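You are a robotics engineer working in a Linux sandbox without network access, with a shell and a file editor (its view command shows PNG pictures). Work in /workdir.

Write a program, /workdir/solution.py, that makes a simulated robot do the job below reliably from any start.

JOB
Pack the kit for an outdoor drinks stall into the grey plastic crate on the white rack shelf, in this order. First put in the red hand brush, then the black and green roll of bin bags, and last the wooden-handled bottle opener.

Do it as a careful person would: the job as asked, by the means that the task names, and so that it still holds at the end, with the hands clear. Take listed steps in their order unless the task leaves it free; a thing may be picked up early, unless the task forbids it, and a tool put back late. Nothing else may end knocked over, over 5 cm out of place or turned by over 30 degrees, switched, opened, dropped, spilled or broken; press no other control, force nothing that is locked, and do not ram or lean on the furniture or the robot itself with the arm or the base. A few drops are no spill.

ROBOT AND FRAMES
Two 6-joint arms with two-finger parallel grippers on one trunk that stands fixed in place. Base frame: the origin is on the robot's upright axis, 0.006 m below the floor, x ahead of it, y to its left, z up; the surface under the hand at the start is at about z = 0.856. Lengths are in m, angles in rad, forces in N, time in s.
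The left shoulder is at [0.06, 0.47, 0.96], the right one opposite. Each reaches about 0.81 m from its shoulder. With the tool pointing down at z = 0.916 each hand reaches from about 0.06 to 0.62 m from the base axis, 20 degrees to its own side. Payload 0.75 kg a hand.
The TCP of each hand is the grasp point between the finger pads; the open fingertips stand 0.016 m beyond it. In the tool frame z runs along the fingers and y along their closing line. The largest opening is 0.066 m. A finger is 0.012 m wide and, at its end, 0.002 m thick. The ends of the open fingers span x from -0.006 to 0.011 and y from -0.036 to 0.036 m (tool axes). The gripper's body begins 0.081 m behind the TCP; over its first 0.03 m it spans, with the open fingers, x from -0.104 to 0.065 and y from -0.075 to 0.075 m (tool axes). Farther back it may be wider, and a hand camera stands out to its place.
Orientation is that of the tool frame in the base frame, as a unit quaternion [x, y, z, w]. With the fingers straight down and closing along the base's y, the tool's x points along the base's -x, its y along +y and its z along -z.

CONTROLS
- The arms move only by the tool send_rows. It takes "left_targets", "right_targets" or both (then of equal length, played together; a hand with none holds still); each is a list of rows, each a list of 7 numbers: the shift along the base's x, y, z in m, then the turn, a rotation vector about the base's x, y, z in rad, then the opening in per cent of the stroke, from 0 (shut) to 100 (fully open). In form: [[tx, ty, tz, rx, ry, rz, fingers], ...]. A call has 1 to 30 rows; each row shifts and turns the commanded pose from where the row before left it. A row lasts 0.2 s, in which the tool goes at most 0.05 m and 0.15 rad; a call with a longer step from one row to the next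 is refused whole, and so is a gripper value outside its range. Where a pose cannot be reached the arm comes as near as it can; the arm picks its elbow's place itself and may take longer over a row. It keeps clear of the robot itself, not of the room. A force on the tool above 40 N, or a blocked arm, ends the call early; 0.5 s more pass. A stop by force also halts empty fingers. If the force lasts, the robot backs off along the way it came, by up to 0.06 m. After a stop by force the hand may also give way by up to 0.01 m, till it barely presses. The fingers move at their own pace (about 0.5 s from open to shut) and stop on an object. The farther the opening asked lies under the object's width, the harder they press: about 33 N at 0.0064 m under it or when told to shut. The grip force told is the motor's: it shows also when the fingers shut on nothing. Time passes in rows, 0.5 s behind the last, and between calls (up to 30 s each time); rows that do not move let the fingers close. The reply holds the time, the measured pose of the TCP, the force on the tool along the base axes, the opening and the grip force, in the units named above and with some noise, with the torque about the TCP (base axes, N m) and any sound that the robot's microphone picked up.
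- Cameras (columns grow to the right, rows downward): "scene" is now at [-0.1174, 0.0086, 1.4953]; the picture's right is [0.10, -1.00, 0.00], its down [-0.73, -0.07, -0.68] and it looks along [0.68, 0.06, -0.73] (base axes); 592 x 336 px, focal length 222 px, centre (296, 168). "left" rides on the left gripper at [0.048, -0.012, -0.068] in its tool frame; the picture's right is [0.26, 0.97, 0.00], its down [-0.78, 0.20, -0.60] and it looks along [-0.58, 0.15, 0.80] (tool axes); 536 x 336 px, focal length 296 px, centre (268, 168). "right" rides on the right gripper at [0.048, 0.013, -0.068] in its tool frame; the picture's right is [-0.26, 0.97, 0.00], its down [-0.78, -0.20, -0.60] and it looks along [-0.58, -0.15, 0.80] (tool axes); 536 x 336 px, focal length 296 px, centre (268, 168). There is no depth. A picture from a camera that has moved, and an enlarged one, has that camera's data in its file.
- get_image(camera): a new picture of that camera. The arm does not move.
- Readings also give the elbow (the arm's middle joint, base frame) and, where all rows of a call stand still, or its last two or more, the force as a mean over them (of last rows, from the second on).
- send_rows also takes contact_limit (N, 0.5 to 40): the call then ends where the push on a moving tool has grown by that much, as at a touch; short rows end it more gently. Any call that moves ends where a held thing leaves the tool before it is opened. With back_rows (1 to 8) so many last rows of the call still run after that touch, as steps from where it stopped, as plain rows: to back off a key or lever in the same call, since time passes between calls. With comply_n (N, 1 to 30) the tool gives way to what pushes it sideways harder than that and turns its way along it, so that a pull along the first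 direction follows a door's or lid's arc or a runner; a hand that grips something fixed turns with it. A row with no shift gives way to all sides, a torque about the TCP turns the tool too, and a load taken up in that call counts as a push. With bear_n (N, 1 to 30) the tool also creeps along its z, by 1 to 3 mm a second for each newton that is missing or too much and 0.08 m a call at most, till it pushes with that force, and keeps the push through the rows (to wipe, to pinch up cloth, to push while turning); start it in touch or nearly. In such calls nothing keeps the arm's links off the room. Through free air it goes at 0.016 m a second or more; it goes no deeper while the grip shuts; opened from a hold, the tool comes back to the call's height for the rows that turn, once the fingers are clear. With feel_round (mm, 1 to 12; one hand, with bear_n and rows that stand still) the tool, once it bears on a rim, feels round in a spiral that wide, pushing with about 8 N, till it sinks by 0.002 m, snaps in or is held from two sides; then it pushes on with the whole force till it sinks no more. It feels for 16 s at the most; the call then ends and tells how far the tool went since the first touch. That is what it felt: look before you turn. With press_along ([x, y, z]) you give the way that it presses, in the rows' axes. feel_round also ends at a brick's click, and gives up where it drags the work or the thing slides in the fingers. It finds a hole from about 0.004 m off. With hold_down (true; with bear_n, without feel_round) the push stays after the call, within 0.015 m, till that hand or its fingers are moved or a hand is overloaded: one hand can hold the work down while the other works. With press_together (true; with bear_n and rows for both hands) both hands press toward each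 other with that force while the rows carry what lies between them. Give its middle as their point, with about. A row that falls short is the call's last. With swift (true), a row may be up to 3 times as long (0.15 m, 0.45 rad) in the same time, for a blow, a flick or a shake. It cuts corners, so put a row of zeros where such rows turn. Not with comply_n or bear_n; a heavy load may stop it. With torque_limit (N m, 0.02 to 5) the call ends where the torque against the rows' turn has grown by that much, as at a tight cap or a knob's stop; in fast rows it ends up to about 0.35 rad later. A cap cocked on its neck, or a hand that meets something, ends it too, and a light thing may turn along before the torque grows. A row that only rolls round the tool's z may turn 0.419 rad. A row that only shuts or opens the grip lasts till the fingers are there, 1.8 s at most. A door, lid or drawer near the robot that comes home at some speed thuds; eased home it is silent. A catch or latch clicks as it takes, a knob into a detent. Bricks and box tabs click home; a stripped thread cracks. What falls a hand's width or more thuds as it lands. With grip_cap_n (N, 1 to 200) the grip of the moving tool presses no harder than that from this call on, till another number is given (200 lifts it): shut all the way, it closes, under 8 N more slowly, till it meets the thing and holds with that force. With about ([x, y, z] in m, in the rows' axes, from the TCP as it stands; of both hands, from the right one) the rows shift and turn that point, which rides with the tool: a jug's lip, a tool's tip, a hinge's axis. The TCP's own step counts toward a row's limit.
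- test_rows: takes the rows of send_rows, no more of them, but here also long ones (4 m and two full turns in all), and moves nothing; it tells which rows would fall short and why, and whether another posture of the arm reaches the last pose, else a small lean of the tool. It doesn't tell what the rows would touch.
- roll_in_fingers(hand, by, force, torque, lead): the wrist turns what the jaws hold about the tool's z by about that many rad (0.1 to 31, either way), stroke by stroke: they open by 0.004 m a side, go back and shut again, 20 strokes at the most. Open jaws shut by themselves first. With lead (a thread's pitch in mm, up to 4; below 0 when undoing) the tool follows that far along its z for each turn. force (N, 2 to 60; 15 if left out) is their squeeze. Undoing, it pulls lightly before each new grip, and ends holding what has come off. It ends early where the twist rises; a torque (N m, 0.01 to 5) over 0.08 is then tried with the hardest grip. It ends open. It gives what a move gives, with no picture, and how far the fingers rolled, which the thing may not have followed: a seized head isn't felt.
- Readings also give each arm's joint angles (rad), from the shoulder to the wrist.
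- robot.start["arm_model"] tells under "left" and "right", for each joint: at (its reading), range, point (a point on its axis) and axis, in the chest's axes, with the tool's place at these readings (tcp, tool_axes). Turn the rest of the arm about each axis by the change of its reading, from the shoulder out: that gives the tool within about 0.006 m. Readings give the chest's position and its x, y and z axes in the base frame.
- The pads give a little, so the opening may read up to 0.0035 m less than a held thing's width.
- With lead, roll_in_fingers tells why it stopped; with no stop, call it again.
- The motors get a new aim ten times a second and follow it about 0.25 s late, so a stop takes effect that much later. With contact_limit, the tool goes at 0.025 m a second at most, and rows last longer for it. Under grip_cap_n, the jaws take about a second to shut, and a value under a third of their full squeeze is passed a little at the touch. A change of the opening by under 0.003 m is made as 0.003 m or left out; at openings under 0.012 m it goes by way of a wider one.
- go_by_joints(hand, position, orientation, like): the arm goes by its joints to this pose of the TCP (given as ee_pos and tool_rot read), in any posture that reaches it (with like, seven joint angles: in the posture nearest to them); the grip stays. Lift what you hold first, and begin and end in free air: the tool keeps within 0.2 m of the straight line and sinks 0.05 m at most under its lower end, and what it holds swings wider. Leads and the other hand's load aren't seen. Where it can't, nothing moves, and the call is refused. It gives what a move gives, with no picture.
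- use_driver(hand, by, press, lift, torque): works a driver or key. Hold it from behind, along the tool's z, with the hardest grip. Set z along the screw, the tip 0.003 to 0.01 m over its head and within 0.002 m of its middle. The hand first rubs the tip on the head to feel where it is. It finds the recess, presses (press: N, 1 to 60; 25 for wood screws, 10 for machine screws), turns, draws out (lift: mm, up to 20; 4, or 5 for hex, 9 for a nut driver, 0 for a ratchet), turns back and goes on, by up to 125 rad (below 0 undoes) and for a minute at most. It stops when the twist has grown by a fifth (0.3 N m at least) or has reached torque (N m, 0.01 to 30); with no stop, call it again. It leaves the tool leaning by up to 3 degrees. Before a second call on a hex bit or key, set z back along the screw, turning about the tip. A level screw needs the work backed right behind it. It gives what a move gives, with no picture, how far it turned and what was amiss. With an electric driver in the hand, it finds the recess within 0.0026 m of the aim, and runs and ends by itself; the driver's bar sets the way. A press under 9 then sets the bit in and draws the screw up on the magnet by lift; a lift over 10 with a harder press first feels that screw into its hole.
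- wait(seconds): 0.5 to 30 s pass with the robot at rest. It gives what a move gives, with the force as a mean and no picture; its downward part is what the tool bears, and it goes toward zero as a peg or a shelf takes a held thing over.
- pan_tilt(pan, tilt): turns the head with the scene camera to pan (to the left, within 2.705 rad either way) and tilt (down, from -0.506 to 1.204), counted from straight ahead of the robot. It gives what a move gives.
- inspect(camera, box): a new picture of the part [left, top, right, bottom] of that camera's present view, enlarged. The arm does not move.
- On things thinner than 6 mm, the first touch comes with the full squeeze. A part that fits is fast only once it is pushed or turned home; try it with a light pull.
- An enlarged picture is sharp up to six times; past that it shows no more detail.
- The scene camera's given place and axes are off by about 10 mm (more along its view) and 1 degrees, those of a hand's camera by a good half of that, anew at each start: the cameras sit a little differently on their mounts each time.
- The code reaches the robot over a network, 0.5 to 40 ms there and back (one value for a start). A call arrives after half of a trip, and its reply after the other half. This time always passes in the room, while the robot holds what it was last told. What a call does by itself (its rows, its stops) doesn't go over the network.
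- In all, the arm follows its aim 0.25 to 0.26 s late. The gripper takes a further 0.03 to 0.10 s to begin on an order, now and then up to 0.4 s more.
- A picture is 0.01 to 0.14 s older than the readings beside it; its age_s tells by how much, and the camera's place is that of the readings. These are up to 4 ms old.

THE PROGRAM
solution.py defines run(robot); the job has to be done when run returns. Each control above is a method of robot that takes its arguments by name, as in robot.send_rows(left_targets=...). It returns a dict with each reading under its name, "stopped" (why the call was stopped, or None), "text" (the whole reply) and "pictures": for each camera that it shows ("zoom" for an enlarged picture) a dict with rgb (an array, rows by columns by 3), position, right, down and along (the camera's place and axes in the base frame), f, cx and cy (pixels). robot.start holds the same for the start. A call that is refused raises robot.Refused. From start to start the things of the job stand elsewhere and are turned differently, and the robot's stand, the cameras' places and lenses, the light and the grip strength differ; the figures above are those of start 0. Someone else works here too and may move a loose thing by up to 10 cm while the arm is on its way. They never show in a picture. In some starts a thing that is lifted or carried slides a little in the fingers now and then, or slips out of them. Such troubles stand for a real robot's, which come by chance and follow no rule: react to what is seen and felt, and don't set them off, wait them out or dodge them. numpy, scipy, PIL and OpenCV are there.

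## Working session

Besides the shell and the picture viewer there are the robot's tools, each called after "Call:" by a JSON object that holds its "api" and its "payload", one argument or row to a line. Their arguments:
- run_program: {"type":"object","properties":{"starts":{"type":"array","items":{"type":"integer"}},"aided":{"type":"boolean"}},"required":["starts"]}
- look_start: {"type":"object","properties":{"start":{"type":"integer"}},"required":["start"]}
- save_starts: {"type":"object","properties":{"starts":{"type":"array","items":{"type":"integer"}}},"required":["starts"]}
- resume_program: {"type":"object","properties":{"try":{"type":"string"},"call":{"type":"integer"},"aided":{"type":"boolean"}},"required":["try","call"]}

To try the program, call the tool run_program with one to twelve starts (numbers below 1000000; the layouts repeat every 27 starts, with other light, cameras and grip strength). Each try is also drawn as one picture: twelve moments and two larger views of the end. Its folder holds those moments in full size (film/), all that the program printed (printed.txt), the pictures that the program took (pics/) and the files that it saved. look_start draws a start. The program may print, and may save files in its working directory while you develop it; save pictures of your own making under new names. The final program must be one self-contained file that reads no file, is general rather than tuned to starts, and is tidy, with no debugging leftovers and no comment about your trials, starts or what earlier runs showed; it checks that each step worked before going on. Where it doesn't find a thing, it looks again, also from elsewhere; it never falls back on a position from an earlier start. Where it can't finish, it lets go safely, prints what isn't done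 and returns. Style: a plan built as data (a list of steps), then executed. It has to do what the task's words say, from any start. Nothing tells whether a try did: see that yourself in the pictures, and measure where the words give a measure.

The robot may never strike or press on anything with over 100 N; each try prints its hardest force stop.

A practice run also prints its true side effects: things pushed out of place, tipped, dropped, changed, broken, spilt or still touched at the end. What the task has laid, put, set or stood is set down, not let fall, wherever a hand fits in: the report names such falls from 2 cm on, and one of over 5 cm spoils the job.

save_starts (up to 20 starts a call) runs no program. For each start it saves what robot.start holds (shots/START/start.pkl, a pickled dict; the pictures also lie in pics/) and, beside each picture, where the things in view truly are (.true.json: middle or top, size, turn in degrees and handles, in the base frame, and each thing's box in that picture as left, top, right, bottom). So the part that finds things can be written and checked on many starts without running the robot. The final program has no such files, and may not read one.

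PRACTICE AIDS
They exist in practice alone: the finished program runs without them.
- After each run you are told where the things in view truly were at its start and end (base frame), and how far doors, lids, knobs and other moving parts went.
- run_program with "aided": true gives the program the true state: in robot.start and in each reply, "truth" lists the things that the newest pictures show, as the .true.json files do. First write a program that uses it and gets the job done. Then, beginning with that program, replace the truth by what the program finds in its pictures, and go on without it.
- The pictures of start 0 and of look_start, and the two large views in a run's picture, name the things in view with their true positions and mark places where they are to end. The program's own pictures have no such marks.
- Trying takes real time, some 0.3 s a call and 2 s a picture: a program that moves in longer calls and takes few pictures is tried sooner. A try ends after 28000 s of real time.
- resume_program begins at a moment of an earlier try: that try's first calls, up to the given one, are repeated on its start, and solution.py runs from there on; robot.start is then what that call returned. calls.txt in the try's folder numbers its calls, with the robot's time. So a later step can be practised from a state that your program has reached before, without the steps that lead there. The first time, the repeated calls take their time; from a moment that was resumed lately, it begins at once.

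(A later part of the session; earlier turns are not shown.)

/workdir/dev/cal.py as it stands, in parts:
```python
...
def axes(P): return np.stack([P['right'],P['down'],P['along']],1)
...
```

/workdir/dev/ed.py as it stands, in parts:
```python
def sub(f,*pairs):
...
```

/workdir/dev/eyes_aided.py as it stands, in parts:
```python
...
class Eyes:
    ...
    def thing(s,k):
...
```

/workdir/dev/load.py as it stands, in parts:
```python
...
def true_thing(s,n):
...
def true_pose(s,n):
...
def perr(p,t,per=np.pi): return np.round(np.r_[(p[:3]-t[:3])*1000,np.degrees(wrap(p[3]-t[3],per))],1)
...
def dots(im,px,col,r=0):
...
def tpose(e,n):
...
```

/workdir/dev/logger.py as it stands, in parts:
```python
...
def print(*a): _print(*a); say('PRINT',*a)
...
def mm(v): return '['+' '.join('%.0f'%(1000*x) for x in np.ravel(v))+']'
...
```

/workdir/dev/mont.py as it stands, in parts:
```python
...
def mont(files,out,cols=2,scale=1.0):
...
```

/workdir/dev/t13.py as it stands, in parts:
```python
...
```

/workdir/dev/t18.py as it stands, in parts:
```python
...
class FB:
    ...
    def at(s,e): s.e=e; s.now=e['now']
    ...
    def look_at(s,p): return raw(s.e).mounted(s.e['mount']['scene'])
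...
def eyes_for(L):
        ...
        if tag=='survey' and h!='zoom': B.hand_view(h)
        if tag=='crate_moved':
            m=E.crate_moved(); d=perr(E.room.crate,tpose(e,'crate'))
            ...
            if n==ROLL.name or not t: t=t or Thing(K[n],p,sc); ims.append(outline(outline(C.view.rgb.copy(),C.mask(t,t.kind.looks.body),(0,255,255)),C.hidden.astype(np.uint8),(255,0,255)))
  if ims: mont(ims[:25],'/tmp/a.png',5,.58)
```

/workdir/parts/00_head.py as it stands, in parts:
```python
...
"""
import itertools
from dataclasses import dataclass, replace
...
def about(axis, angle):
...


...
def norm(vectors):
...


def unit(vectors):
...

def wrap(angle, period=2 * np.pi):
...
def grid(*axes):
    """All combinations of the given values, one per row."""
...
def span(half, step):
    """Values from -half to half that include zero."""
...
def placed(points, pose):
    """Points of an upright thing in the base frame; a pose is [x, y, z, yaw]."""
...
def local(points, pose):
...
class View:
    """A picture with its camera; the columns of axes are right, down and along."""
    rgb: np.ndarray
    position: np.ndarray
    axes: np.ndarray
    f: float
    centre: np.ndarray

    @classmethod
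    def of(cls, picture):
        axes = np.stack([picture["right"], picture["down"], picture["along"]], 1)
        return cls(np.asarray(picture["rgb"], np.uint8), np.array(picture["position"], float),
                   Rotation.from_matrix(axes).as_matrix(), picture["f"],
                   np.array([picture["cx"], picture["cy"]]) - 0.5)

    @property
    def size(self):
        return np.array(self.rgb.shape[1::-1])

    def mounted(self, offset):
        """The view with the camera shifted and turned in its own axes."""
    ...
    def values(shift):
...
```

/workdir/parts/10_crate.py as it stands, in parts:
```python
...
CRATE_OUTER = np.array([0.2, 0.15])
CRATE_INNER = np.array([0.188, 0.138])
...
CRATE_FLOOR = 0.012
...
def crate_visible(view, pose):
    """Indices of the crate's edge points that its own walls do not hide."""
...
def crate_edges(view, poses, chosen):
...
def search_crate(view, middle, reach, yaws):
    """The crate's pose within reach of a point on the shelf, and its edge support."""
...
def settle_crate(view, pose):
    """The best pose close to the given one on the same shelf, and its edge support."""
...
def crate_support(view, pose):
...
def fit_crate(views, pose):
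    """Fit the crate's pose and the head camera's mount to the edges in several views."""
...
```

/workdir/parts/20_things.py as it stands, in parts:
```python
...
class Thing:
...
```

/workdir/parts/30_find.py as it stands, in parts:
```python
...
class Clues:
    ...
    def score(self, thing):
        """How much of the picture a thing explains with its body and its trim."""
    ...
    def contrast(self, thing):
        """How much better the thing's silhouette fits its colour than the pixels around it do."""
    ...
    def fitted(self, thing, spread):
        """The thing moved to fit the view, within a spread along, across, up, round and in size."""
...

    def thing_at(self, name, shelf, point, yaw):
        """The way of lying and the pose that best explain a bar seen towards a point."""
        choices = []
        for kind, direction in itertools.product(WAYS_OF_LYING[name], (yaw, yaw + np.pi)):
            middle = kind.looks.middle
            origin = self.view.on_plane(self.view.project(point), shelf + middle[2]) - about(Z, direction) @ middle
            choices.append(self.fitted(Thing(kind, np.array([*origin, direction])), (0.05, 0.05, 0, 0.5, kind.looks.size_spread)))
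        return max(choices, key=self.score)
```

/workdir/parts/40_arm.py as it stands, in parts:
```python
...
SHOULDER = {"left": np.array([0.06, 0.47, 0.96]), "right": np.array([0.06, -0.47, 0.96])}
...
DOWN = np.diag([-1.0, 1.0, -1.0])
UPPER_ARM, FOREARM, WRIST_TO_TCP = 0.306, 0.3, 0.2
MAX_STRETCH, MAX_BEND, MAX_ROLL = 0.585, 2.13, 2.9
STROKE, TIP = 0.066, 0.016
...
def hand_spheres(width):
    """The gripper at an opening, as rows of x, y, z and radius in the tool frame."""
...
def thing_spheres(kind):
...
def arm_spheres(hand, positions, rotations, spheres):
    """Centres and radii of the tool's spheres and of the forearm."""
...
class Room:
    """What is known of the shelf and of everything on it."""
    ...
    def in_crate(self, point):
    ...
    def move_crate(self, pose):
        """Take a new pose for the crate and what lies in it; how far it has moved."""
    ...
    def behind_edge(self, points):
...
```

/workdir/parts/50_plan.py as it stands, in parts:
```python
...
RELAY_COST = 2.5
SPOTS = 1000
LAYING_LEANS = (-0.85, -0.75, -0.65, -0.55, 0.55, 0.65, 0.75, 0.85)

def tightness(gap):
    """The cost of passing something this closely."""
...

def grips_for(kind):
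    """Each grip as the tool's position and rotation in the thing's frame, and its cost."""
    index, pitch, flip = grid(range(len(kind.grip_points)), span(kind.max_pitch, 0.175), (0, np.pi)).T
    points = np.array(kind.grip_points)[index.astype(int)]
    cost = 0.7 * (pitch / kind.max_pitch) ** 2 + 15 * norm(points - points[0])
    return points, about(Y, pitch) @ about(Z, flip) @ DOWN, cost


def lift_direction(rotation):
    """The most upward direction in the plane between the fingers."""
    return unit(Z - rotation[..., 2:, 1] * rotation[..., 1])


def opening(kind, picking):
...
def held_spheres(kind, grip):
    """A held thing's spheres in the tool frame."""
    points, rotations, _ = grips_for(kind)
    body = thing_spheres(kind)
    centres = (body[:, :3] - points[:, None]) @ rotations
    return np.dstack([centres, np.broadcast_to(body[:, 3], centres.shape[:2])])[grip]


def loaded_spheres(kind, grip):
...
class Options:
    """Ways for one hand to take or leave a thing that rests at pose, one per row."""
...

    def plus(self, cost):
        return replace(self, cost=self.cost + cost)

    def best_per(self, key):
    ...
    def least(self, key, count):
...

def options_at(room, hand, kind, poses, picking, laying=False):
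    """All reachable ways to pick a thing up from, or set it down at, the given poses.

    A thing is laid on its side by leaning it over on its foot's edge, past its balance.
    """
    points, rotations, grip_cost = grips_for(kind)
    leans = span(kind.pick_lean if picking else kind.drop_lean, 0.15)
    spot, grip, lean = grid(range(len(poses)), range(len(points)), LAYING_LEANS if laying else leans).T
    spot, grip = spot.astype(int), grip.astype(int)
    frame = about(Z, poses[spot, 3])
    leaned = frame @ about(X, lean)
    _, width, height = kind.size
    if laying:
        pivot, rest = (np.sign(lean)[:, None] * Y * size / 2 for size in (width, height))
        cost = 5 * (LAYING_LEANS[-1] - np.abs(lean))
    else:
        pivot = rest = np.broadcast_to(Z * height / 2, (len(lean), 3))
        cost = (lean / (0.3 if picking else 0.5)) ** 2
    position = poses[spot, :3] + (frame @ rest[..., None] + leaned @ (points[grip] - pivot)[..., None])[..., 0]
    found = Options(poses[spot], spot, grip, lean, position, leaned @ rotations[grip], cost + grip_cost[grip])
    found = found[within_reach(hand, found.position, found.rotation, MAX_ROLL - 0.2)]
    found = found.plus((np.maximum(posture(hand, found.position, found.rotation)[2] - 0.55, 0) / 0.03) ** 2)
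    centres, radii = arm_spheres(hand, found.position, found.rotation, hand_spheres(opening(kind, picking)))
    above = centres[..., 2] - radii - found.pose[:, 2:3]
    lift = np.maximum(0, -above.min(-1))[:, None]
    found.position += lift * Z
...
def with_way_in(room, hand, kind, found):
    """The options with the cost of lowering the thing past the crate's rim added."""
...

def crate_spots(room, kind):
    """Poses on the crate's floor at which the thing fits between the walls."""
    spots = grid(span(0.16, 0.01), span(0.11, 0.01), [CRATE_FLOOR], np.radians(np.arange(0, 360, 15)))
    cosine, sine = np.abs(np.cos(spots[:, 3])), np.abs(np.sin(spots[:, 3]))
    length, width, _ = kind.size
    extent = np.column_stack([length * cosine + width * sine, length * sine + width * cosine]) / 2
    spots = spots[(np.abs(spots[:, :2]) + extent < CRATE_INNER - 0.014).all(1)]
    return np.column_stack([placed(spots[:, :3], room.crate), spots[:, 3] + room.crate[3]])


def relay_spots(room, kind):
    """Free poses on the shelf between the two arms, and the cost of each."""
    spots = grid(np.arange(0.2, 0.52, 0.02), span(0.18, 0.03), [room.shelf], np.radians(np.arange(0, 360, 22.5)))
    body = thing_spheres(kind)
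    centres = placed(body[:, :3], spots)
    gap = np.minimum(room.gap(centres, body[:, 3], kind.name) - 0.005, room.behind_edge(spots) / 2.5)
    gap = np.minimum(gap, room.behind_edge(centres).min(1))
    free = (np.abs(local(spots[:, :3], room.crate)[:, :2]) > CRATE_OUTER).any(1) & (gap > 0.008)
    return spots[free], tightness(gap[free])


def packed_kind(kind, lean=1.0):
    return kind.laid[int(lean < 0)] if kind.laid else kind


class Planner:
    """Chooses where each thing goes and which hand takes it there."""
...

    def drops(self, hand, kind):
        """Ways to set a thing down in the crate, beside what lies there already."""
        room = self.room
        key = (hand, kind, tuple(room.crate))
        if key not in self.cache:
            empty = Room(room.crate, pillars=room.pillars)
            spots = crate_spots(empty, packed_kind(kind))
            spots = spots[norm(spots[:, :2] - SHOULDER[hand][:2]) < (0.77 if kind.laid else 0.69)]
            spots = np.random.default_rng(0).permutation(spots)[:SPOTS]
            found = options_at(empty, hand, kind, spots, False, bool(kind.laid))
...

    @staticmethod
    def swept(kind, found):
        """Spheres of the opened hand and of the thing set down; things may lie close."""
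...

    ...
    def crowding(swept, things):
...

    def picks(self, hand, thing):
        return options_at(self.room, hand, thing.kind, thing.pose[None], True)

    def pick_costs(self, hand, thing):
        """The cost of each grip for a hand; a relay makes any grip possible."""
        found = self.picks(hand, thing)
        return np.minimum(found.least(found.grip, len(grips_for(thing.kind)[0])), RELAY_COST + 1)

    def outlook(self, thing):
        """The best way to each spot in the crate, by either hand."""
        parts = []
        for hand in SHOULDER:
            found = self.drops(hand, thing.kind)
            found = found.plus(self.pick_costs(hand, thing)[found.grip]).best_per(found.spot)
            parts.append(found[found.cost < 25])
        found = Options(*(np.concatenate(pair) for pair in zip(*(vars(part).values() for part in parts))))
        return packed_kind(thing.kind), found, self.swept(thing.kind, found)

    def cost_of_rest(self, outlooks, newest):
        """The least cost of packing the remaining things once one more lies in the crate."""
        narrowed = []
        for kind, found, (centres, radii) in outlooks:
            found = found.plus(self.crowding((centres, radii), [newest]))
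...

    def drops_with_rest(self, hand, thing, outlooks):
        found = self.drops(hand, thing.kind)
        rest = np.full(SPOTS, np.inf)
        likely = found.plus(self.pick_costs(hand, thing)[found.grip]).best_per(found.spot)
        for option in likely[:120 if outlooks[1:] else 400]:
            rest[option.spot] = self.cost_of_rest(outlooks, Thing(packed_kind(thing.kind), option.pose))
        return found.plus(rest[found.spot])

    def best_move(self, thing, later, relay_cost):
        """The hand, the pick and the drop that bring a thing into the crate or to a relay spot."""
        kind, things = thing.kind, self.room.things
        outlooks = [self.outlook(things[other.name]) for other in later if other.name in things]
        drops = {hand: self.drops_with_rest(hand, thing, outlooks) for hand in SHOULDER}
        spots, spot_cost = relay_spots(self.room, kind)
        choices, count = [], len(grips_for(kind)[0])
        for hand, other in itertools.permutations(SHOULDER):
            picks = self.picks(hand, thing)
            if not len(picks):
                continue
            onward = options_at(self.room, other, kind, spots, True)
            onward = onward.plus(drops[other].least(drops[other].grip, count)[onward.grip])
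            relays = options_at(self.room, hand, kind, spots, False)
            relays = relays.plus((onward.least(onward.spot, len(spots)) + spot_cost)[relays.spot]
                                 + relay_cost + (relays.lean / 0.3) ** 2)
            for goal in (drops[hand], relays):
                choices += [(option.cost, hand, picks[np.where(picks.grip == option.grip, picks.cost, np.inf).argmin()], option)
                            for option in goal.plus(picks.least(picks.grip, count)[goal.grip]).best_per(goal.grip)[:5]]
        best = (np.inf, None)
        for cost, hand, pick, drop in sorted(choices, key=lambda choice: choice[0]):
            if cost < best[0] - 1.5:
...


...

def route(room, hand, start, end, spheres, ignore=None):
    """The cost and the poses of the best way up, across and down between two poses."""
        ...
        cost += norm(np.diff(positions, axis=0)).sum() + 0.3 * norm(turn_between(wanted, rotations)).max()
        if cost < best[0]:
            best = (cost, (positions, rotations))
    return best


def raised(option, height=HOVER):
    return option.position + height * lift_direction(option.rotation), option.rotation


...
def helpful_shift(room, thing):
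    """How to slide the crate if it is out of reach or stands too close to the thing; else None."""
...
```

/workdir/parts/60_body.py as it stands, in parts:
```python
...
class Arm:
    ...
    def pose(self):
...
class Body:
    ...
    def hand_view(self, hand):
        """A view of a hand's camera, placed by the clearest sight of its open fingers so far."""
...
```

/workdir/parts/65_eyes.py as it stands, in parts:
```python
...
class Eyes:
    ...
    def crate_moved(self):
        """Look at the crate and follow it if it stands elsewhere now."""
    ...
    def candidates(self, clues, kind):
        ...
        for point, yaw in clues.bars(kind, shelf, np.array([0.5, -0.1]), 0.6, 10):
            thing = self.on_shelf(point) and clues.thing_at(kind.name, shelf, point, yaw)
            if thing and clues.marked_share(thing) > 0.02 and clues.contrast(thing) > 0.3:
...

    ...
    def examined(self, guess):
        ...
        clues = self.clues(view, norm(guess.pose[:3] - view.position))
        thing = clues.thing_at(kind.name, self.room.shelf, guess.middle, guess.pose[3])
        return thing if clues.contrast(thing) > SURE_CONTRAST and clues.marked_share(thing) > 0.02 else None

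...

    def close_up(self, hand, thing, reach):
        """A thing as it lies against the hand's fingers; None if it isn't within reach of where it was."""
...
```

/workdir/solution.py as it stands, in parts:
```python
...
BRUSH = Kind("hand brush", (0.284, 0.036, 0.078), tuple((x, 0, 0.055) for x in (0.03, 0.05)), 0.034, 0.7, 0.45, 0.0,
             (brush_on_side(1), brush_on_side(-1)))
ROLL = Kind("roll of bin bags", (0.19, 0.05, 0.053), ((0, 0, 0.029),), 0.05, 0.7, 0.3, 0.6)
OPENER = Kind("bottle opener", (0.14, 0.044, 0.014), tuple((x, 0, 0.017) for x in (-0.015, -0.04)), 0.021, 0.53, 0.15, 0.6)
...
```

```bash
cd /workdir && cat > dev/t20.py <<'E'
from t18 import *
ims=[]
for r in ('011_start13','011_start22'):
    L=log(r); B,E=eyes_for(L); print(perr(E.room.crate,tpose(L[0],'crate')))
    for e in L:
        B.at(e)
        if e['tag'].startswith('crate_moved') and E.crate_moved():
            v=B.look_at(0); c=tpose(e,'crate'); c[2]=E.room.crate[2]
            print(np.array([crate_support(v,c+[d,0,0,0]) for d in span(.02,.002)]).round(2),crate_support(v,E.room.crate))
            for p in (c,E.room.crate):
                im=cv2.resize(v.rgb,None,fx=2,fy=2); ims.append(dots(im,crate_edges(v,p,crate_visible(v,p))[0]*2+.5,(255,0,0))[60:560,220:980])
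            break
mont(ims,'/tmp/a.png',2,1)
E
export OMP_NUM_THREADS=1 OPENBLAS_NUM_THREADS=1; python3 dev/t20.py
```

```text
[-0.6 -0.9  1.5 -0.5]
[0.16 0.13 0.11 0.12 0.15 0.14 0.15 0.17 0.19 0.2  0.25 0.28 0.36 0.44 0.53 0.61 0.64 0.57 0.53 0.51 0.46] 0.6732089008939075
[-2.   2.8  1.   0.3]
[0.54 0.53 0.56 0.6  0.55 0.49 0.4  0.34 0.3  0.27 0.25 0.25 0.22 0.22 0.18 0.16 0.15 0.18 0.2  0.18 0.14] 0.62300876117662
```

View /tmp/a.png

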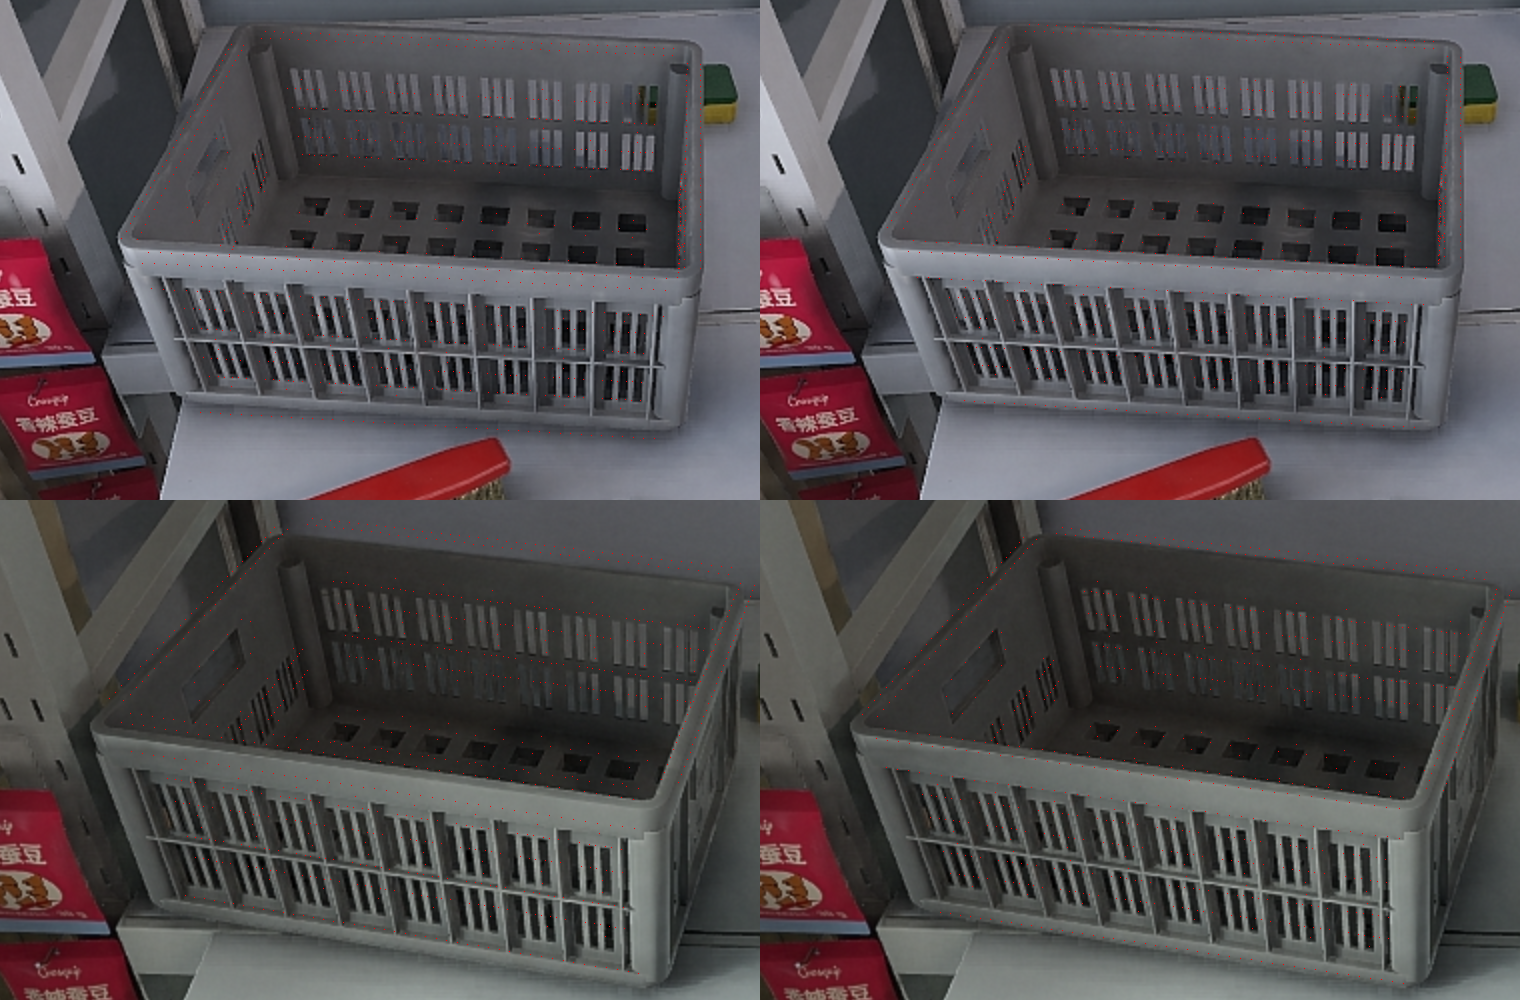

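```bash
cd /workdir && cat > dev/t20.py <<'E'
from t18 import *
for r in ('011_start13','011_start22','012_start59','011_start24'):
    L=log(r); B,E=eyes_for(L); print(r); z=E.room.crate[2]
    for i,e in enumerate(L[:24]):
        if e['tag'].startswith('crate_moved') or i in (0,5):
            v=raw(e).mounted(L[9]['mount']['scene']); c=tpose(e,'crate'); g=c.copy(); g[2]=z
            s,p=settle_crate(v,g); print(' ',i,'%.0f'%e['now']['t'],mm(c),mm(p-c),'%.2f'%s,e['now']['head pan, tilt'],mm(raw(e).position),raw(e).axes[:,2],int(v.f),v.centre)
E
export OMP_NUM_THREADS=1 OPENBLAS_NUM_THREADS=1; python3 dev/t20.py
```

```text
011_start13
  0 7 [562 122 842 -1623] [12 -1 2 -4] 0.67 [-0.002, 0.799] [-116 -0 1497] [ 0.697 -0.001 -0.717] 391 [263.9 181.6]
  5 19 [562 122 842 -1623] [11 -1 2 0] 0.65 [0.0, 0.801] [-116 -0 1497] [ 0.696  0.    -0.718] 782 [436.9 245.7]
  8 19 [562 122 842 -1623] [11 -1 2 -4] 0.68 [0.0, 0.801] [-116 -0 1497] [ 0.696  0.    -0.718] 541 [403.7 197.4]
  12 52 [562 122 842 -1623] [11 -1 2 -4] 0.69 [0.0, 0.801] [-116 -0 1497] [ 0.696  0.    -0.718] 541 [403.7 197.4]
  14 89 [584 118 842 -1641] [11 -1 2 12] 0.70 [0.0, 0.801] [-116 -0 1497] [ 0.696  0.    -0.718] 541 [403.7 197.4]
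  16 89 [584 118 842 -1641] [11 -1 2 16] 0.70 [0.0, 0.801] [-116 -0 1497] [ 0.696  0.    -0.718] 552 [400.1 208.6]
  21 151 [584 118 842 -1641] [11 -1 2 16] 0.69 [0.0, 0.801] [-116 -0 1497] [ 0.696  0.    -0.718] 552 [400.1 208.6]
011_start22
  0 6 [691 171 845 1344] [-14 5 1 24] 0.64 [0.0, 0.799] [-116 -0 1497] [ 0.698 -0.    -0.716] 389 [263.  182.2]
  5 17 [691 171 845 1344] [-13 2 1 16] 0.62 [0.002, 0.801] [-116 0 1497] [ 0.696  0.001 -0.718] 789 [466.6 288.4]
  8 17 [691 171 845 1344] [-15 2 1 36] 0.62 [0.002, 0.801] [-116 0 1497] [ 0.696  0.001 -0.718] 639 [450.8 259.1]
  11 23 [691 171 845 1344] [-13 1 1 28] 0.53 [0.002, 0.801] [-116 0 1497] [ 0.696  0.001 -0.718] 639 [450.8 259.1]
  12 42 [624 177 845 1326] [-11 2 1 32] 0.63 [0.002, 0.801] [-116 0 1497] [ 0.696  0.001 -0.718] 639 [450.8 259.1]
  13 42 [624 177 845 1326] [-12 2 1 36] 0.62 [0.002, 0.801] [-116 0 1497] [ 0.696  0.001 -0.718] 594 [455.2 224.3]
  17 72 [624 177 845 1326] [-12 1 1 36] 0.62 [0.002, 0.801] [-116 0 1497] [ 0.696  0.001 -0.718] 594 [455.2 224.3]
  19 113 [626 177 845 1326] [-11 2 1 36] 0.60 [0.002, 0.801] [-116 0 1497] [ 0.696  0.001 -0.718] 594 [455.2 224.3]
  21 113 [626 177 845 1326] [-11 2 1 36] 0.60 [0.002, 0.801] [-116 0 1497] [ 0.696  0.001 -0.718] 594 [455.2 224.3]
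012_start59
  0 6 [530 65 842 471] [-13 3 5 12] 0.56 [0.002, 0.799] [-116 0 1497] [ 0.697  0.001 -0.717] 389 [263.7 182.5]
  5 18 [530 65 842 471] [-13 5 5 16] 0.55 [0.0, 0.801] [-116 -0 1497] [ 0.696 -0.001 -0.718] 568 [341.9 188. ]
  8 18 [530 65 842 471] [-11 4 5 16] 0.55 [0.0, 0.801] [-116 -0 1497] [ 0.696 -0.001 -0.718] 525 [368.8 183.9]
  12 48 [530 65 842 471] [-12 6 5 24] 0.45 [0.0, 0.801] [-116 -0 1497] [ 0.696 -0.001 -0.718] 525 [368.8 183.9]
  14 72 [530 65 842 471] [-11 5 5 28] 0.53 [0.0, 0.801] [-116 -0 1497] [ 0.696 -0.001 -0.718] 525 [368.8 183.9]
  16 72 [530 65 842 471] [-11 5 5 28] 0.54 [0.0, 0.801] [-116 -0 1497] [ 0.696 -0.001 -0.718] 525 [368.8 183.9]
  21 122 [530 65 842 471] [-12 6 5 24] 0.53 [0.0, 0.801] [-116 -0 1497] [ 0.696 -0.001 -0.718] 525 [368.8 183.9]
011_start24
  0 5 [516 131 842 -1658] [-1 0 2 0] 0.68 [0.0, 0.799] [-116 0 1497] [ 0.697  0.    -0.717] 390 [261.1 183. ]
  5 17 [516 131 842 -1658] [-1 0 2 -4] 0.67 [0.0, 0.799] [-116 0 1497] [ 0.698 -0.    -0.716] 739 [470.  208.3]
  8 17 [516 131 842 -1658] [-1 0 2 0] 0.67 [0.0, 0.799] [-116 0 1497] [ 0.698 -0.    -0.716] 498 [419.6 173. ]
  12 54 [516 131 842 -1658] [-1 0 2 0] 0.67 [0.0, 0.798] [-116 0 1497] [ 0.698 -0.    -0.716] 498 [419.6 173. ]
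  14 88 [515 131 842 -1658] [-1 -1 2 0] 0.67 [0.0, 0.798] [-116 0 1497] [ 0.698 -0.    -0.716] 498 [419.6 173. ]
  16 88 [515 131 842 -1658] [-1 0 2 0] 0.67 [0.0, 0.798] [-116 0 1497] [ 0.698 -0.    -0.716] 498 [419.6 173. ]
  21 142 [515 131 842 -1658] [-1 -1 2 0] 0.66 [0.0, 0.798] [-116 0 1497] [ 0.698 -0.    -0.716] 498 [419.6 173. ]
```

```bash
cd /workdir && cat > dev/t20.py <<'E'
from t18 import *
for r in sorted(glob.glob('runs/01[12]*')):
    L=log(r); V=[raw(x) for x in L[1:6]]; c=tpose(L[0],'crate')
    s,g=search_crate(raw(L[0]),np.array([0.6,0.08,0.85]),0.24,np.arange(0,np.pi,0.06))
    o=[]
    for st in (g,c):
        p,m=fit_crate(V,st); o.append('%s %s %s'%(perr(p,c),mm(m),np.round([crate_support(v.mounted(m),p) for v in V],2)))
    print(r[-3:],open(r+'/out.txt').readline().strip()[9:],'\n   ',' | '.join(o))
E
export OMP_NUM_THREADS=1 OPENBLAS_NUM_THREADS=1; python3 dev/t20.py
```

```text
t13  [4 -3 9] -0.1 sup 0.50 
    [-0.6 -0.9  1.5 -0.5] [-8 1 -4 -4 1 -15] [0.73 0.71 0.75 0.72 0.73] | [-0.6 -0.9  1.5 -0.5] [-8 1 -4 -4 1 -15] [0.74 0.71 0.75 0.72 0.72]
t22  [-33 -4 10] 1.9 sup 0.38 
    [-2.   2.8  0.9  0.3] [-5 4 -17 26 10 1] [0.78 0.71 0.7  0.73 0.72] | [-2.   2.8  1.   0.3] [-5 4 -17 26 10 1] [0.78 0.71 0.69 0.73 0.72]
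t24  [-1 -0 2] -0.1 sup 0.63 
    [-1.3 -0.3  2.3 -0.1] [-4 -11 -2 -12 23 18] [0.66 0.63 0.65 0.68 0.67] | [-1.3 -0.3  2.2 -0.1] [-4 -11 -2 -11 23 18] [0.66 0.63 0.65 0.68 0.67]
t54  [-1 2 1] -0.5 sup 0.59 
    [-0.7  1.6  1.4 -0.5] [9 -1 2 6 -5 -1] [0.67 0.59 0.65 0.67 0.65] | [-0.6  1.6  1.4 -0.5] [8 -1 2 6 -5 -1] [0.67 0.59 0.64 0.67 0.65]
t55  [-5 -2 5] -0.6 sup 0.65 
    [-4.7 -2.1  4.6 -0.6] [-8 5 17 18 7 2] [0.76 0.65 0.65 0.67 0.65] | [-4.3 -1.   4.9 -0.5] [-8 4 17 18 6 1] [0.76 0.64 0.65 0.66 0.66]
t57  [-1 -0 1] -0.1 sup 0.67 
    [-1.  -0.5  0.8 -0.1] [-2 -2 3 8 0 4] [0.69 0.67 0.71 0.69 0.68] | [-1.  -0.5  0.8 -0.1] [-2 -2 3 8 0 4] [0.69 0.67 0.71 0.69 0.67]
t58  [-1 -1 2] -0.2 sup 0.53 
    [-1.4 -1.2  1.7 -0.2] [-14 2 -8 -15 -8 -10] [0.53 0.55 0.53 0.56 0.57] | [-0.1 -1.3  0.1 -0.2] [-14 2 -8 -14 -8 -10] [0.54 0.54 0.54 0.56 0.57]
t59  [-2 6 -3] 1.0 sup 0.57 
    [-2.2  5.6 -3.4  1. ] [17 6 -8 9 -6 7] [0.6  0.6  0.57 0.59 0.62] | [-2.9  0.5  4.8  1. ] [12 4 -9 12 6 11] [0.57 0.58 0.54 0.57 0.57]
t63  [-9 1 7] -0.1 sup 0.69 
    [-9.5  0.7  6.7 -0.1] [-17 12 -30 2 -8 -15] [0.69 0.72 0.72 0.75 0.74] | [-10.8  -3.9   8.1  -0.3] [-18 13 -30 2 -2 -13] [0.69 0.68 0.71 0.73 0.75]
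t66  [-5 -0 4] -0.3 sup 0.68 
    [-4.7 -0.4  4.4 -0.3] [0 -9 15 4 -7 4] [0.77 0.68 0.69 0.7  0.68] | [-4.4  0.1  3.7 -0.4] [-0 -9 15 3 -7 4] [0.78 0.68 0.69 0.71 0.68]
t73  [0 1 1] 0.0 sup 0.55 
    [0.  1.2 0.6 0. ] [-5 -7 -24 -21 -12 10] [0.57 0.57 0.55 0.57 0.57] | [-0.2  1.9  0.4  0. ] [-5 -7 -24 -22 -13 10] [0.58 0.57 0.55 0.58 0.57]
t74  [-2 -2 1] 0.3 sup 0.56 
    [-1.7 -2.1  1.5  0.3] [9 -4 -8 10 1 -10] [0.61 0.64 0.56 0.61 0.63] | [-1.3 -2.1  1.2  0.2] [8 -4 -7 10 1 -10] [0.6  0.63 0.56 0.61 0.63]
```

```bash
cd /workdir && python3 - <<'E'
import sys; sys.path.insert(0,'dev')
from ed import sub
def between(f,a,b,new):
    s=open(f).read(); i=s.index(a); j=s.index(b,i) if b else len(s); open(f,'w').write(s[:i]+new+s[j:])
between('parts/30_find.py','    def thing_at(',None,'''    def thing_at(self, expected, shelf, point, yaw):
        """The way of lying and the pose that best explain a bar seen towards a point."""
        guesses = [in_line(kind, self.view.position, point, shelf, direction)
                   for kind in WAYS_OF_LYING[expected.name] for direction in (yaw, yaw + np.pi)]
        return max((self.fitted(guess, (0.05, 0.05, 0, 0.5, expected.looks.size_spread)) for guess in guesses),
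                   key=lambda thing: self.score(thing) + 6 * (thing.kind is expected))


def in_line(kind, eye, point, shelf, yaw):
    """A thing on the shelf whose body lies on the line of sight to a point."""
    middle = about(Z, yaw) @ kind.looks.middle
    return Thing(kind, np.append(eye + (point - eye) * (shelf + middle[2] - eye[2]) / (point - eye)[2] - middle, yaw))
''')
sub('parts/65_eyes.py','clues.thing_at(kind.name, shelf, point, yaw)','clues.thing_at(last.kind if last else kind, shelf, point, yaw)','clues.thing_at(kind.name, self.room.shelf','clues.thing_at(kind, self.room.shelf')
between('parts/65_eyes.py','    def close_up(',None,'''    def close_up(self, hand, thing):
        """A thing as it lies against the hand's fingers; None if it isn't there or lies otherwise."""
        view = self.body.hand_view(hand)
        clues = self.clues(view, norm(thing.middle - view.position), hand)
        across, head = about(Z, thing.pose[3]) @ Y, self.body.first_view.position
        guesses = [replace(in_line(kind, head, thing.middle + shift * across, *thing.pose[2:]), scale=thing.scale)
                   for kind in WAYS_OF_LYING[thing.kind.name] for shift in span(0.024, 0.012)]
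        seen = max((clues.fitted(guess, (0.008, 0.02, 0.003, 0.08, 0)) for guess in guesses),
                   key=lambda fit: clues.score(fit) + 3 * (fit.kind is thing.kind))
        seen.pose[2] = thing.pose[2]
        if clues.contrast(seen) < 0.4:
            return None
        if seen.kind is not thing.kind:
            self.room.things[thing.kind.name] = seen
        return seen if seen.kind is thing.kind and norm((seen.pose - thing.pose) * [1, 1, 0, 0.1]) < 0.04 else None

    def side_error(self, hand, thing):
        """How far a thing just under the fingers lies to the side of its pose; None if it is gone."""
        view = self.body.hand_view(hand)
        clues = self.clues(view, norm(thing.middle - view.position), hand)
        seen, across = clues.fitted(thing, (0.004, 0.01, 0.003, 0.05, 0)), about(Z, thing.pose[3]) @ Y
        error = (seen.middle - thing.middle) @ across
        there = clues.contrast(seen) > 0.3 and abs(error) < 0.016 and norm(seen.middle - thing.middle) < 0.035
        return error * across if there else None
''')
P='parts/50_plan.py'
between(P,'def grips_for','def lift_direction','''@functools.cache
def grips_for(kind):
    """Each grip as the tool's position and rotation in the thing's frame, its cost and its upright twin."""
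    leans = span(kind.max_lean, 0.15)
    index, pitch, flip, lean = grid(range(len(kind.grip_points)), span(kind.max_pitch, 0.175), (0, np.pi), leans).T
    points = np.array(kind.grip_points)[index.astype(int)]
    cost = 15 * norm(points - points[0]) + (pitch / 0.8) ** 2 + (lean / 0.3) ** 2 + 2 * (pitch / kind.max_pitch) ** 8
    upright = np.arange(len(lean)) // len(leans) * len(leans) + len(leans) // 2
    return points, about(X, lean) @ about(Y, pitch) @ about(Z, flip) @ DOWN, cost, upright


''')
sub(P,'points, rotations, _ = grips_for(kind)','points, rotations = grips_for(kind)[:2]',
'LAYING_LEANS = (-0.85, -0.75, -0.65, -0.55, 0.55, 0.65, 0.75, 0.85)','DROP_LEANS = span(0.6, 0.15)\nLAYING_LEANS = np.array([-0.85, -0.75, -0.65, -0.55, 0.55, 0.65, 0.75, 0.85])',
'''    def plus(self, cost):''','''    @classmethod
    def merged(cls, parts):
        return cls(*(np.concatenate(columns) for columns in zip(*(vars(part).values() for part in parts))))

    def plus(self, cost):''')
between(P,'def options_at','    spot, grip = spot.astype','''def options_at(room, hand, kind, poses, grips, picking=False, leans=(0.0,), laying=False):
    """All reachable ways to pick a thing up from, or set it down at, the given poses.

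    It may be set down leaning; it is laid on its side by leaning it on its foot's edge past its balance.
    """
    points, rotations, grip_cost, _ = grips_for(kind)
    spot, grip, lean = grid(range(len(poses)), grips, leans).T
''')
sub(P,'(lean / (0.3 if picking else 0.5)) ** 2','(lean / 0.4) ** 2')
between(P,'    centres = placed(body[:, :3], spots)\n','def packed_kind','''    centres, depth = placed(body[:, :3], spots), room.behind_edge(spots)
    gap = np.min([room.gap(centres, body[:, 3], kind.name) - 0.005, depth - 0.027,
                  room.behind_edge(centres).min(1) + 0.015], 0)
    free = (np.abs(local(spots[:, :3], room.crate)[:, :2]) > CRATE_OUTER).any(1) & (gap > 0.008)
    run_out = depth / (np.abs(about(Z, spots[:, 3])[:, :2, 1] @ room.edge[:2]) + 0.01)
    return spots[free], tightness(gap[free]) + 12 * kind.rolls * np.exp(-run_out[free] / 0.04)


''')
between(P,'    def drops(self','    @staticmethod\n    def swept','''    def drops(self, hand, kind, grips):
        """Ways to set a thing down in the crate with the given grips, beside what lies there already."""
        room = self.room
        found = Options.merged([self.drops_in_empty_crate(hand, kind, grip) for grip in np.unique(grips)])
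        packed = [thing for name, thing in room.things.items() if name != kind.name and room.in_crate(thing.pose)]
        return found.plus(self.crowding(self.swept(kind, found), packed)) if packed else found

    def drops_in_empty_crate(self, hand, kind, grip):
        key = (hand, kind, grip, tuple(self.room.crate))
        if key not in self.cache:
            empty = Room(self.room.crate, pillars=self.room.pillars)
            spots = crate_spots(empty, packed_kind(kind))
            spots = spots[norm(spots[:, :2] - SHOULDER[hand][:2]) < 0.63 + kind.size[0] / 2][:SPOTS]
            found = options_at(empty, hand, kind, spots, [grip], False,
                               LAYING_LEANS if kind.laid else DROP_LEANS, bool(kind.laid))
            found = found[found.cost < found.least(found.spot, SPOTS)[found.spot] + 2]
            self.cache[key] = with_way_in(empty, hand, kind, found)
        return self.cache[key]

''')
between(P,'def crate_spots','def relay_spots','''@functools.cache
def floor_spots(kind):
    """Poses in the crate's frame at which a thing fits between the walls, in a mixed order."""
    spots = grid(span(0.16, 0.01), span(0.11, 0.01), [CRATE_FLOOR], np.radians(np.arange(0, 360, 15)))
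    cosine, sine = np.abs(np.cos(spots[:, 3])), np.abs(np.sin(spots[:, 3]))
    length, width, _ = kind.size
    extent = np.column_stack([length * cosine + width * sine, length * sine + width * cosine]) / 2
    return np.random.default_rng(0).permutation(spots[(np.abs(spots[:, :2]) + extent < CRATE_INNER - 0.014).all(1)])


def crate_spots(room, kind):
    spots = floor_spots(kind)
    return np.column_stack([placed(spots[:, :3], room.crate), spots[:, 3] + room.crate[3]])


''')
between(P,'    def picks(self','    def cost_of_rest','''    def picks(self, hand, thing):
        """Ways to take a thing, each with the best lean of the fingers."""
        upright = grips_for(thing.kind)[3]
        found = options_at(self.room, hand, thing.kind, thing.pose[None], range(len(upright)), True)
        return found.best_per(upright[found.grip])

    def prospects(self, hand, thing):
        """A hand's drops for a thing, and what it costs to come by the grip of each, directly or by a relay."""
        upright, picks = grips_for(thing.kind)[3], self.picks(hand, thing)
        found = self.drops(hand, thing.kind, np.concatenate([picks.grip, upright]))
        costs = picks.least(picks.grip, len(upright))
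        costs[upright] = np.minimum(costs[upright], RELAY_COST + 3)
        return found, costs[found.grip]

    def outlook(self, thing):
        """The best way to each spot in the crate, by either hand."""
        prospects = (self.prospects(hand, thing) for hand in SHOULDER)
        found = Options.merged([drops.plus(costs).best_per(drops.spot) for drops, costs in prospects])
        found = found[found.cost < 25]
        return packed_kind(thing.kind), found, self.swept(thing.kind, found)

''')
between(P,'    def drops_with_rest','        best = (np.inf, None)\n        for cost, hand','''    def drops_with_rest(self, hand, thing, outlooks):
        (found, costs), rest = self.prospects(hand, thing), np.full(SPOTS, np.inf)
        for option in found.plus(costs).best_per(found.spot)[:120 if outlooks[1:] else 400]:
            rest[option.spot] = self.cost_of_rest(outlooks, Thing(packed_kind(thing.kind), option.pose))
        return found.plus(rest[found.spot])

    def relays(self, hand, kind, grips, other, onward_drops):
        """Ways to set a thing down level on the shelf, with the other hand's cost of packing it from there."""
        (spots, spot_cost), upright = relay_spots(self.room, kind), grips_for(kind)[3]
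        packing = onward_drops.least(onward_drops.grip, len(upright))[upright]
        onward = options_at(self.room, other, kind, spots, np.flatnonzero(packing < packing.min() + 20), True)
        onward = onward.plus(packing[onward.grip])
        cost = onward.least(onward.spot, len(spots)) + spot_cost
        found = options_at(self.room, hand, kind, spots[np.isfinite(cost)], grips)
        return found.plus(cost[np.isfinite(cost)][found.spot])

    def best_move(self, thing, later, relay_cost):
        """The hand, the pick and the drop that bring a thing into the crate or to a relay spot."""
        kind, things, choices = thing.kind, self.room.things, []
        outlooks = [self.outlook(things[other.name]) for other in later if other.name in things]
        drops = {hand: self.drops_with_rest(hand, thing, outlooks) for hand in SHOULDER}
        for hand, other in itertools.permutations(SHOULDER):
            picks = self.picks(hand, thing)
            pick_costs = picks.least(picks.grip, len(grips_for(kind)[0]))
            for goal in (drops[hand], self.relays(hand, kind, picks.grip, other, drops[other]).plus(relay_cost)):
                choices += [(option.cost, hand, picks[np.argmax(picks.grip == option.grip)], option)
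                            for option in goal.plus(pick_costs[goal.grip]).best_per(goal.grip)[:5]]
''')
sub(P,'''        if cost < best[0]:
            best = (cost, (positions, rotations))''','''        if ignore:
            cost += 0.3 * np.sum(room.behind_edge(positions) < np.minimum(0.04, from_ends))
        if cost < best[0]:
            best = (cost, (positions, rotations))''')
s=open(P).read(); i=s.index('def route'); j=s.index('def raised'); open(P,'w').write(s[:i]+s[i:j].replace('ignore','carried')+s[j:])
sub('parts/00_head.py','import itertools','import functools\nimport itertools')
sub('parts/40_arm.py','0.585, 2.13','0.582, 2.13')
open('dev/ed.py','a').write('''def between(f,a,b,new):
    s=open(f).read(); i=s.index(a); j=s.index(b,i) if b else len(s); open(f,'w').write(s[:i]+new+s[j:])
''')
E
cat > dev/t3.py <<'E'
from load import *
def true_room(s):
    room=Room(true_pose(s,'crate'))
    for n,k in (('brush',BRUSH),('roll',ROLL),('opener',OPENER)): room.things[k.name]=Thing(k,true_pose(s,n))
    cur=true_thing(s,'right curtain') or dict(axis=[1.,0],centre=[.6,.58]); ax=unit(np.array(cur['axis'][:2])); lat=np.array([-ax[1],ax[0]])
    post=np.array(cur['centre'][:2])+0.03*ax-0.133*lat
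    room.pillars=[(post,0.06,2)]; room.edge=np.r_[ax,post@ax-0.282]; return room
def run(a):
    s,_,seed=str(a).partition('-'); s=int(s); room=true_room(s); pl=Planner(room); out=[]; order=[BRUSH,ROLL,OPENER]; t0=time.time()
    rng=np.random.default_rng([s,int(seed or 0)])
    for i,k in enumerate(order):
      if seed:
        th=room.things[k.name]; b=thing_spheres(k)
        for _ in range(99):
            p=th.pose+[*about(Z,rng.uniform(0,6.3))@X*rng.uniform(.05,.1),rng.uniform(-.3,.3)]
            if room.gap(placed(b[:,:3],p),b[:,3],k.name)>.025 and room.behind_edge(p)>.04 and (p[:2]-room.pillars[0][0])@[room.edge[1],-room.edge[0]]>.17: th.pose=p; break
      rc=RELAY_COST
      for it in range(5):
        th=room.things[k.name]; sh=helpful_shift(room,th)
        if sh is not None: out.append('S'+mm(sh[:2])); room.move_crate(room.crate+[*sh,0]); continue
        try: h,p,d=pl.best_move(th,order[i+1:],rc); rc+=15
        except Trouble: out.append(k.name+' NONE'+mm(th.pose)); room.things.pop(k.name); break
        sp=loaded_spheres(k,p.grip); path=route(room,h,raised(p),raised(d),sp,k.name)[1]
        g=room.gap(*arm_spheres(h,*path,sp),k.name).min()
        gd=room.gap(*arm_spheres(h,d.position,d.rotation,hand_spheres(opening(k,False))),k.name); gp=room.gap(*arm_spheres(h,p.position,p.rotation,hand_spheres(opening(k,True))),k.name)
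        inc=room.in_crate(d.pose); R=grips_for(k)[1][p.grip]
        out.append(f"{k.name.split()[-1][:2]} {h[0]}{'>' if inc else '~'} c{d.cost:.0f} p{np.degrees(np.arcsin(R[0,2])):.0f} l{abs(np.degrees(np.arcsin(R[2,1]))):.0f}/{np.degrees(d.lean):.0f} g{min(gp,g,gd)*1000:.0f}"+('' if inc else f" e{room.behind_edge(d.pose)*1000:.0f}@{abs(np.degrees(wrap(d.pose[3],np.pi))):.0f}"))
        room.things[k.name]=Thing(packed_kind(k,d.lean) if inc else k,d.pose)
        if inc: break
    print(a,' | '.join(out),f'{time.time()-t0:.0f}s',flush=True)
if __name__=='__main__':
    from multiprocessing import Pool
    with Pool(2) as P: P.map(run,sys.argv[1:] or range(27),1)
E
export OMP_NUM_THREADS=1 OPENBLAS_NUM_THREADS=1; python3 --version; time python3 dev/t3.py
```

```text
Python 3.13.15
1 br l> c32 p-20 l26/49 g23 | ba r~ c23 p0 l0/0 g36 e93@23 | ba l> c21 p-20 l9/-34 g19 | op r~ c12 p0 l0/0 g62 e73@68 | op l> c10 p-20 l0/0 g5 9s
0 br l> c27 p-10 l0/-37 g14 | ba r~ c18 p0 l0/0 g34 e89@22 | ba l> c18 p30 l9/-9 g17 | op r~ c10 p0 l0/0 g38 e70@67 | op l> c8 p10 l0/-9 g6 11s
2 br l> c20 p-10 l9/-43 g17 | ba r> c16 p-30 l0/0 g14 | op r~ c6 p20 l0/0 g21 e68@68 | op l> c3 p20 l0/0 g20 12s
3 br l> c25 p-10 l0/-37 g14 | ba r~ c19 p-30 l0/0 g28 e78@23 | ba l> c15 p-30 l0/17 g15 | op r~ c10 p10 l0/0 g62 e84@68 | op l> c9 p-20 l0/0 g4 11s
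4 br l> c52 p20 l26/-49 g7 | ba r> c75 p30 l0/17 g-2 | op r~ c157 p-20 l9/0 g6 e36@67 | op r~ c159 p20 l9/0 g24 e36@67 | op r~ c174 p20 l9/0 g24 e36@67 | op r~ c189 p20 l9/0 g24 e36@67 | op r~ c204 p20 l9/0 g24 e36@67 17s
5 br r~ c31 p-30 l17/0 g18 e62@67 | br l> c28 p10 l17/-49 g18 | ba r~ c17 p20 l0/0 g21 e81@45 | ba l> c13 p30 l0/17 g19 | op r~ c5 p0 l0/0 g31 e61@68 | op l> c3 p-20 l0/-9 g21 20s
6 br l> c23 p-10 l17/49 g25 | ba r~ c28 p10 l0/0 g34 e121@68 | ba l> c28 p-30 l34/9 g10 | op r~ c13 p0 l0/0 g40 e55@90 | op r~ c28 p0 l0/0 g40 e55@90 | op l> c18 p-30 l9/9 g5 12s
7 br l> c33 p30 l17/-49 g9 | ba r~ c25 p30 l9/0 g36 e56@68 | ba l> c18 p-20 l17/-17 g11 | op r~ c10 p0 l0/0 g54 e57@90 | op l> c8 p10 l9/9 g10 11s
9 br l> c42 p-20 l0/32 g13 | ba r~ c31 p-10 l0/0 g34 e91@23 | ba l> c28 p-20 l0/-26 g9 | op r~ c14 p-10 l0/0 g35 e61@90 | op l> c12 p-20 l0/0 g7 9s
8 br l~ c29 p-10 l17/0 g17 e52@90 | br l> c25 p-10 l17/-49 g13 | ba r> c15 p20 l0/0 g10 | op r~ c13 p0 l9/0 g18 e40@67 | op l> c4 p10 l9/-9 g19 19s
10 br r> c17 p-10 l9/32 g21 | ba r> c11 p20 l0/26 g18 | op r> c6 p10 l9/0 g11 12s
11 br l> c29 p30 l9/-37 g19 | ba r~ c36 p0 l0/0 g25 e112@90 | ba l> c29 p30 l34/-9 g6 | op r~ c8 p-20 l0/0 g25 e52@68 | op l> c5 p-30 l9/9 g19 10s
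12 br l> c39 p-20 l9/37 g14 | S[-55 23] | ba r~ c22 p-10 l0/0 g35 e105@0 | ba l> c20 p-20 l9/-34 g14 | op r~ c10 p10 l0/0 g59 e63@68 | op l> c13 p-10 l9/0 g7 12s
14 br l> c26 p-20 l9/37 g19 | ba r~ c26 p20 l0/0 g24 e54@45 | ba l> c20 p20 l0/26 g9 | op l> c9 p-20 l9/9 g7 9s
13 br l> c13 p0 l0/-37 g25 | ba r~ c12 p-30 l0/0 g26 e66@68 | ba l> c6 p-20 l9/9 g27 | op r~ c6 p10 l0/0 g27 e63@68 | op l> c3 p10 l9/9 g20 17s
16 br l> c21 p30 l9/43 g17 | ba r~ c12 p10 l0/0 g28 e64@68 | ba l> c11 p30 l0/-26 g21 | op l> c3 p20 l9/-9 g22 13s
15 br l> c19 p-10 l26/-49 g23 | ba r> c11 p20 l0/9 g16 | op r~ c18 p30 l9/0 g22 e37@68 | op l> c7 p10 l9/9 g12 19s
17 br l> c20 p-10 l17/49 g20 | ba r~ c24 p30 l0/0 g13 e83@0 | ba l> c14 p40 l0/-9 g12 | op r~ c6 p0 l0/0 g33 e61@45 | op l> c4 p30 l0/0 g14 16s
18 br l> c21 p-10 l0/-37 g12 | ba r~ c11 p10 l0/0 g30 e83@45 | ba l> c8 p-20 l0/-9 g17 | op r> c4 p-20 l0/0 g21 14s
19 br l> c44 p0 l0/-32 g23 | ba r~ c45 p30 l26/0 g45 e61@68 | ba l> c35 p20 l0/26 g9 | op r~ c18 p-10 l0/0 g35 e55@67 | op l> c15 p10 l0/9 g7 8s
20 br l> c54 p-10 l0/37 g16 | ba r~ c44 p0 l0/0 g32 e93@23 | ba l> c41 p-30 l0/-26 g2 | op r~ c13 p0 l0/0 g47 e72@68 | op l> c11 p-20 l0/9 g6 9s
22 S[-75 0] | br l> c25 p0 l9/-43 g17 | ba r~ c38 p0 l0/0 g21 e112@90 | ba l> c38 p30 l34/-34 g7 | op r~ c18 p0 l0/0 g25 e52@90 | op r~ c32 p-10 l0/0 g32 e52@90 | op l> c25 p20 l9/-9 g8 12s
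21 br l> c23 p-10 l17/-49 g20 | ba r> c12 p-30 l0/0 g13 | op l> c5 p-20 l9/0 g12 16s
24 br l> c16 p10 l9/-43 g30 | ba r~ c20 p-40 l0/0 g26 e45@68 | ba l> c9 p-20 l9/0 g24 | S[45 0] | op l> c8 p10 l0/17 g12 21s
23 br l~ c19 p-20 l17/0 g22 e61@68 | br l> c14 p-20 l17/-49 g18 | ba r> c9 p-20 l0/0 g23 | S[28 11] | op r~ c8 p-20 l9/0 g27 e60@68 | op l> c4 p-20 l9/-9 g22 27s
25 br l> c16 p-20 l0/-32 g22 | ba r~ c15 p-20 l0/0 g29 e49@45 | ba l> c7 p-20 l0/0 g28 | op r> c6 p-20 l0/0 g14 14s
26 br l> c17 p-10 l0/-37 g24 | ba r~ c10 p20 l0/0 g29 e81@22 | ba l> c6 p30 l0/-26 g21 | op l> c2 p-20 l9/0 g20 13s
real	3m8.657s
user	6m3.119s
sys	0m5.075s
```

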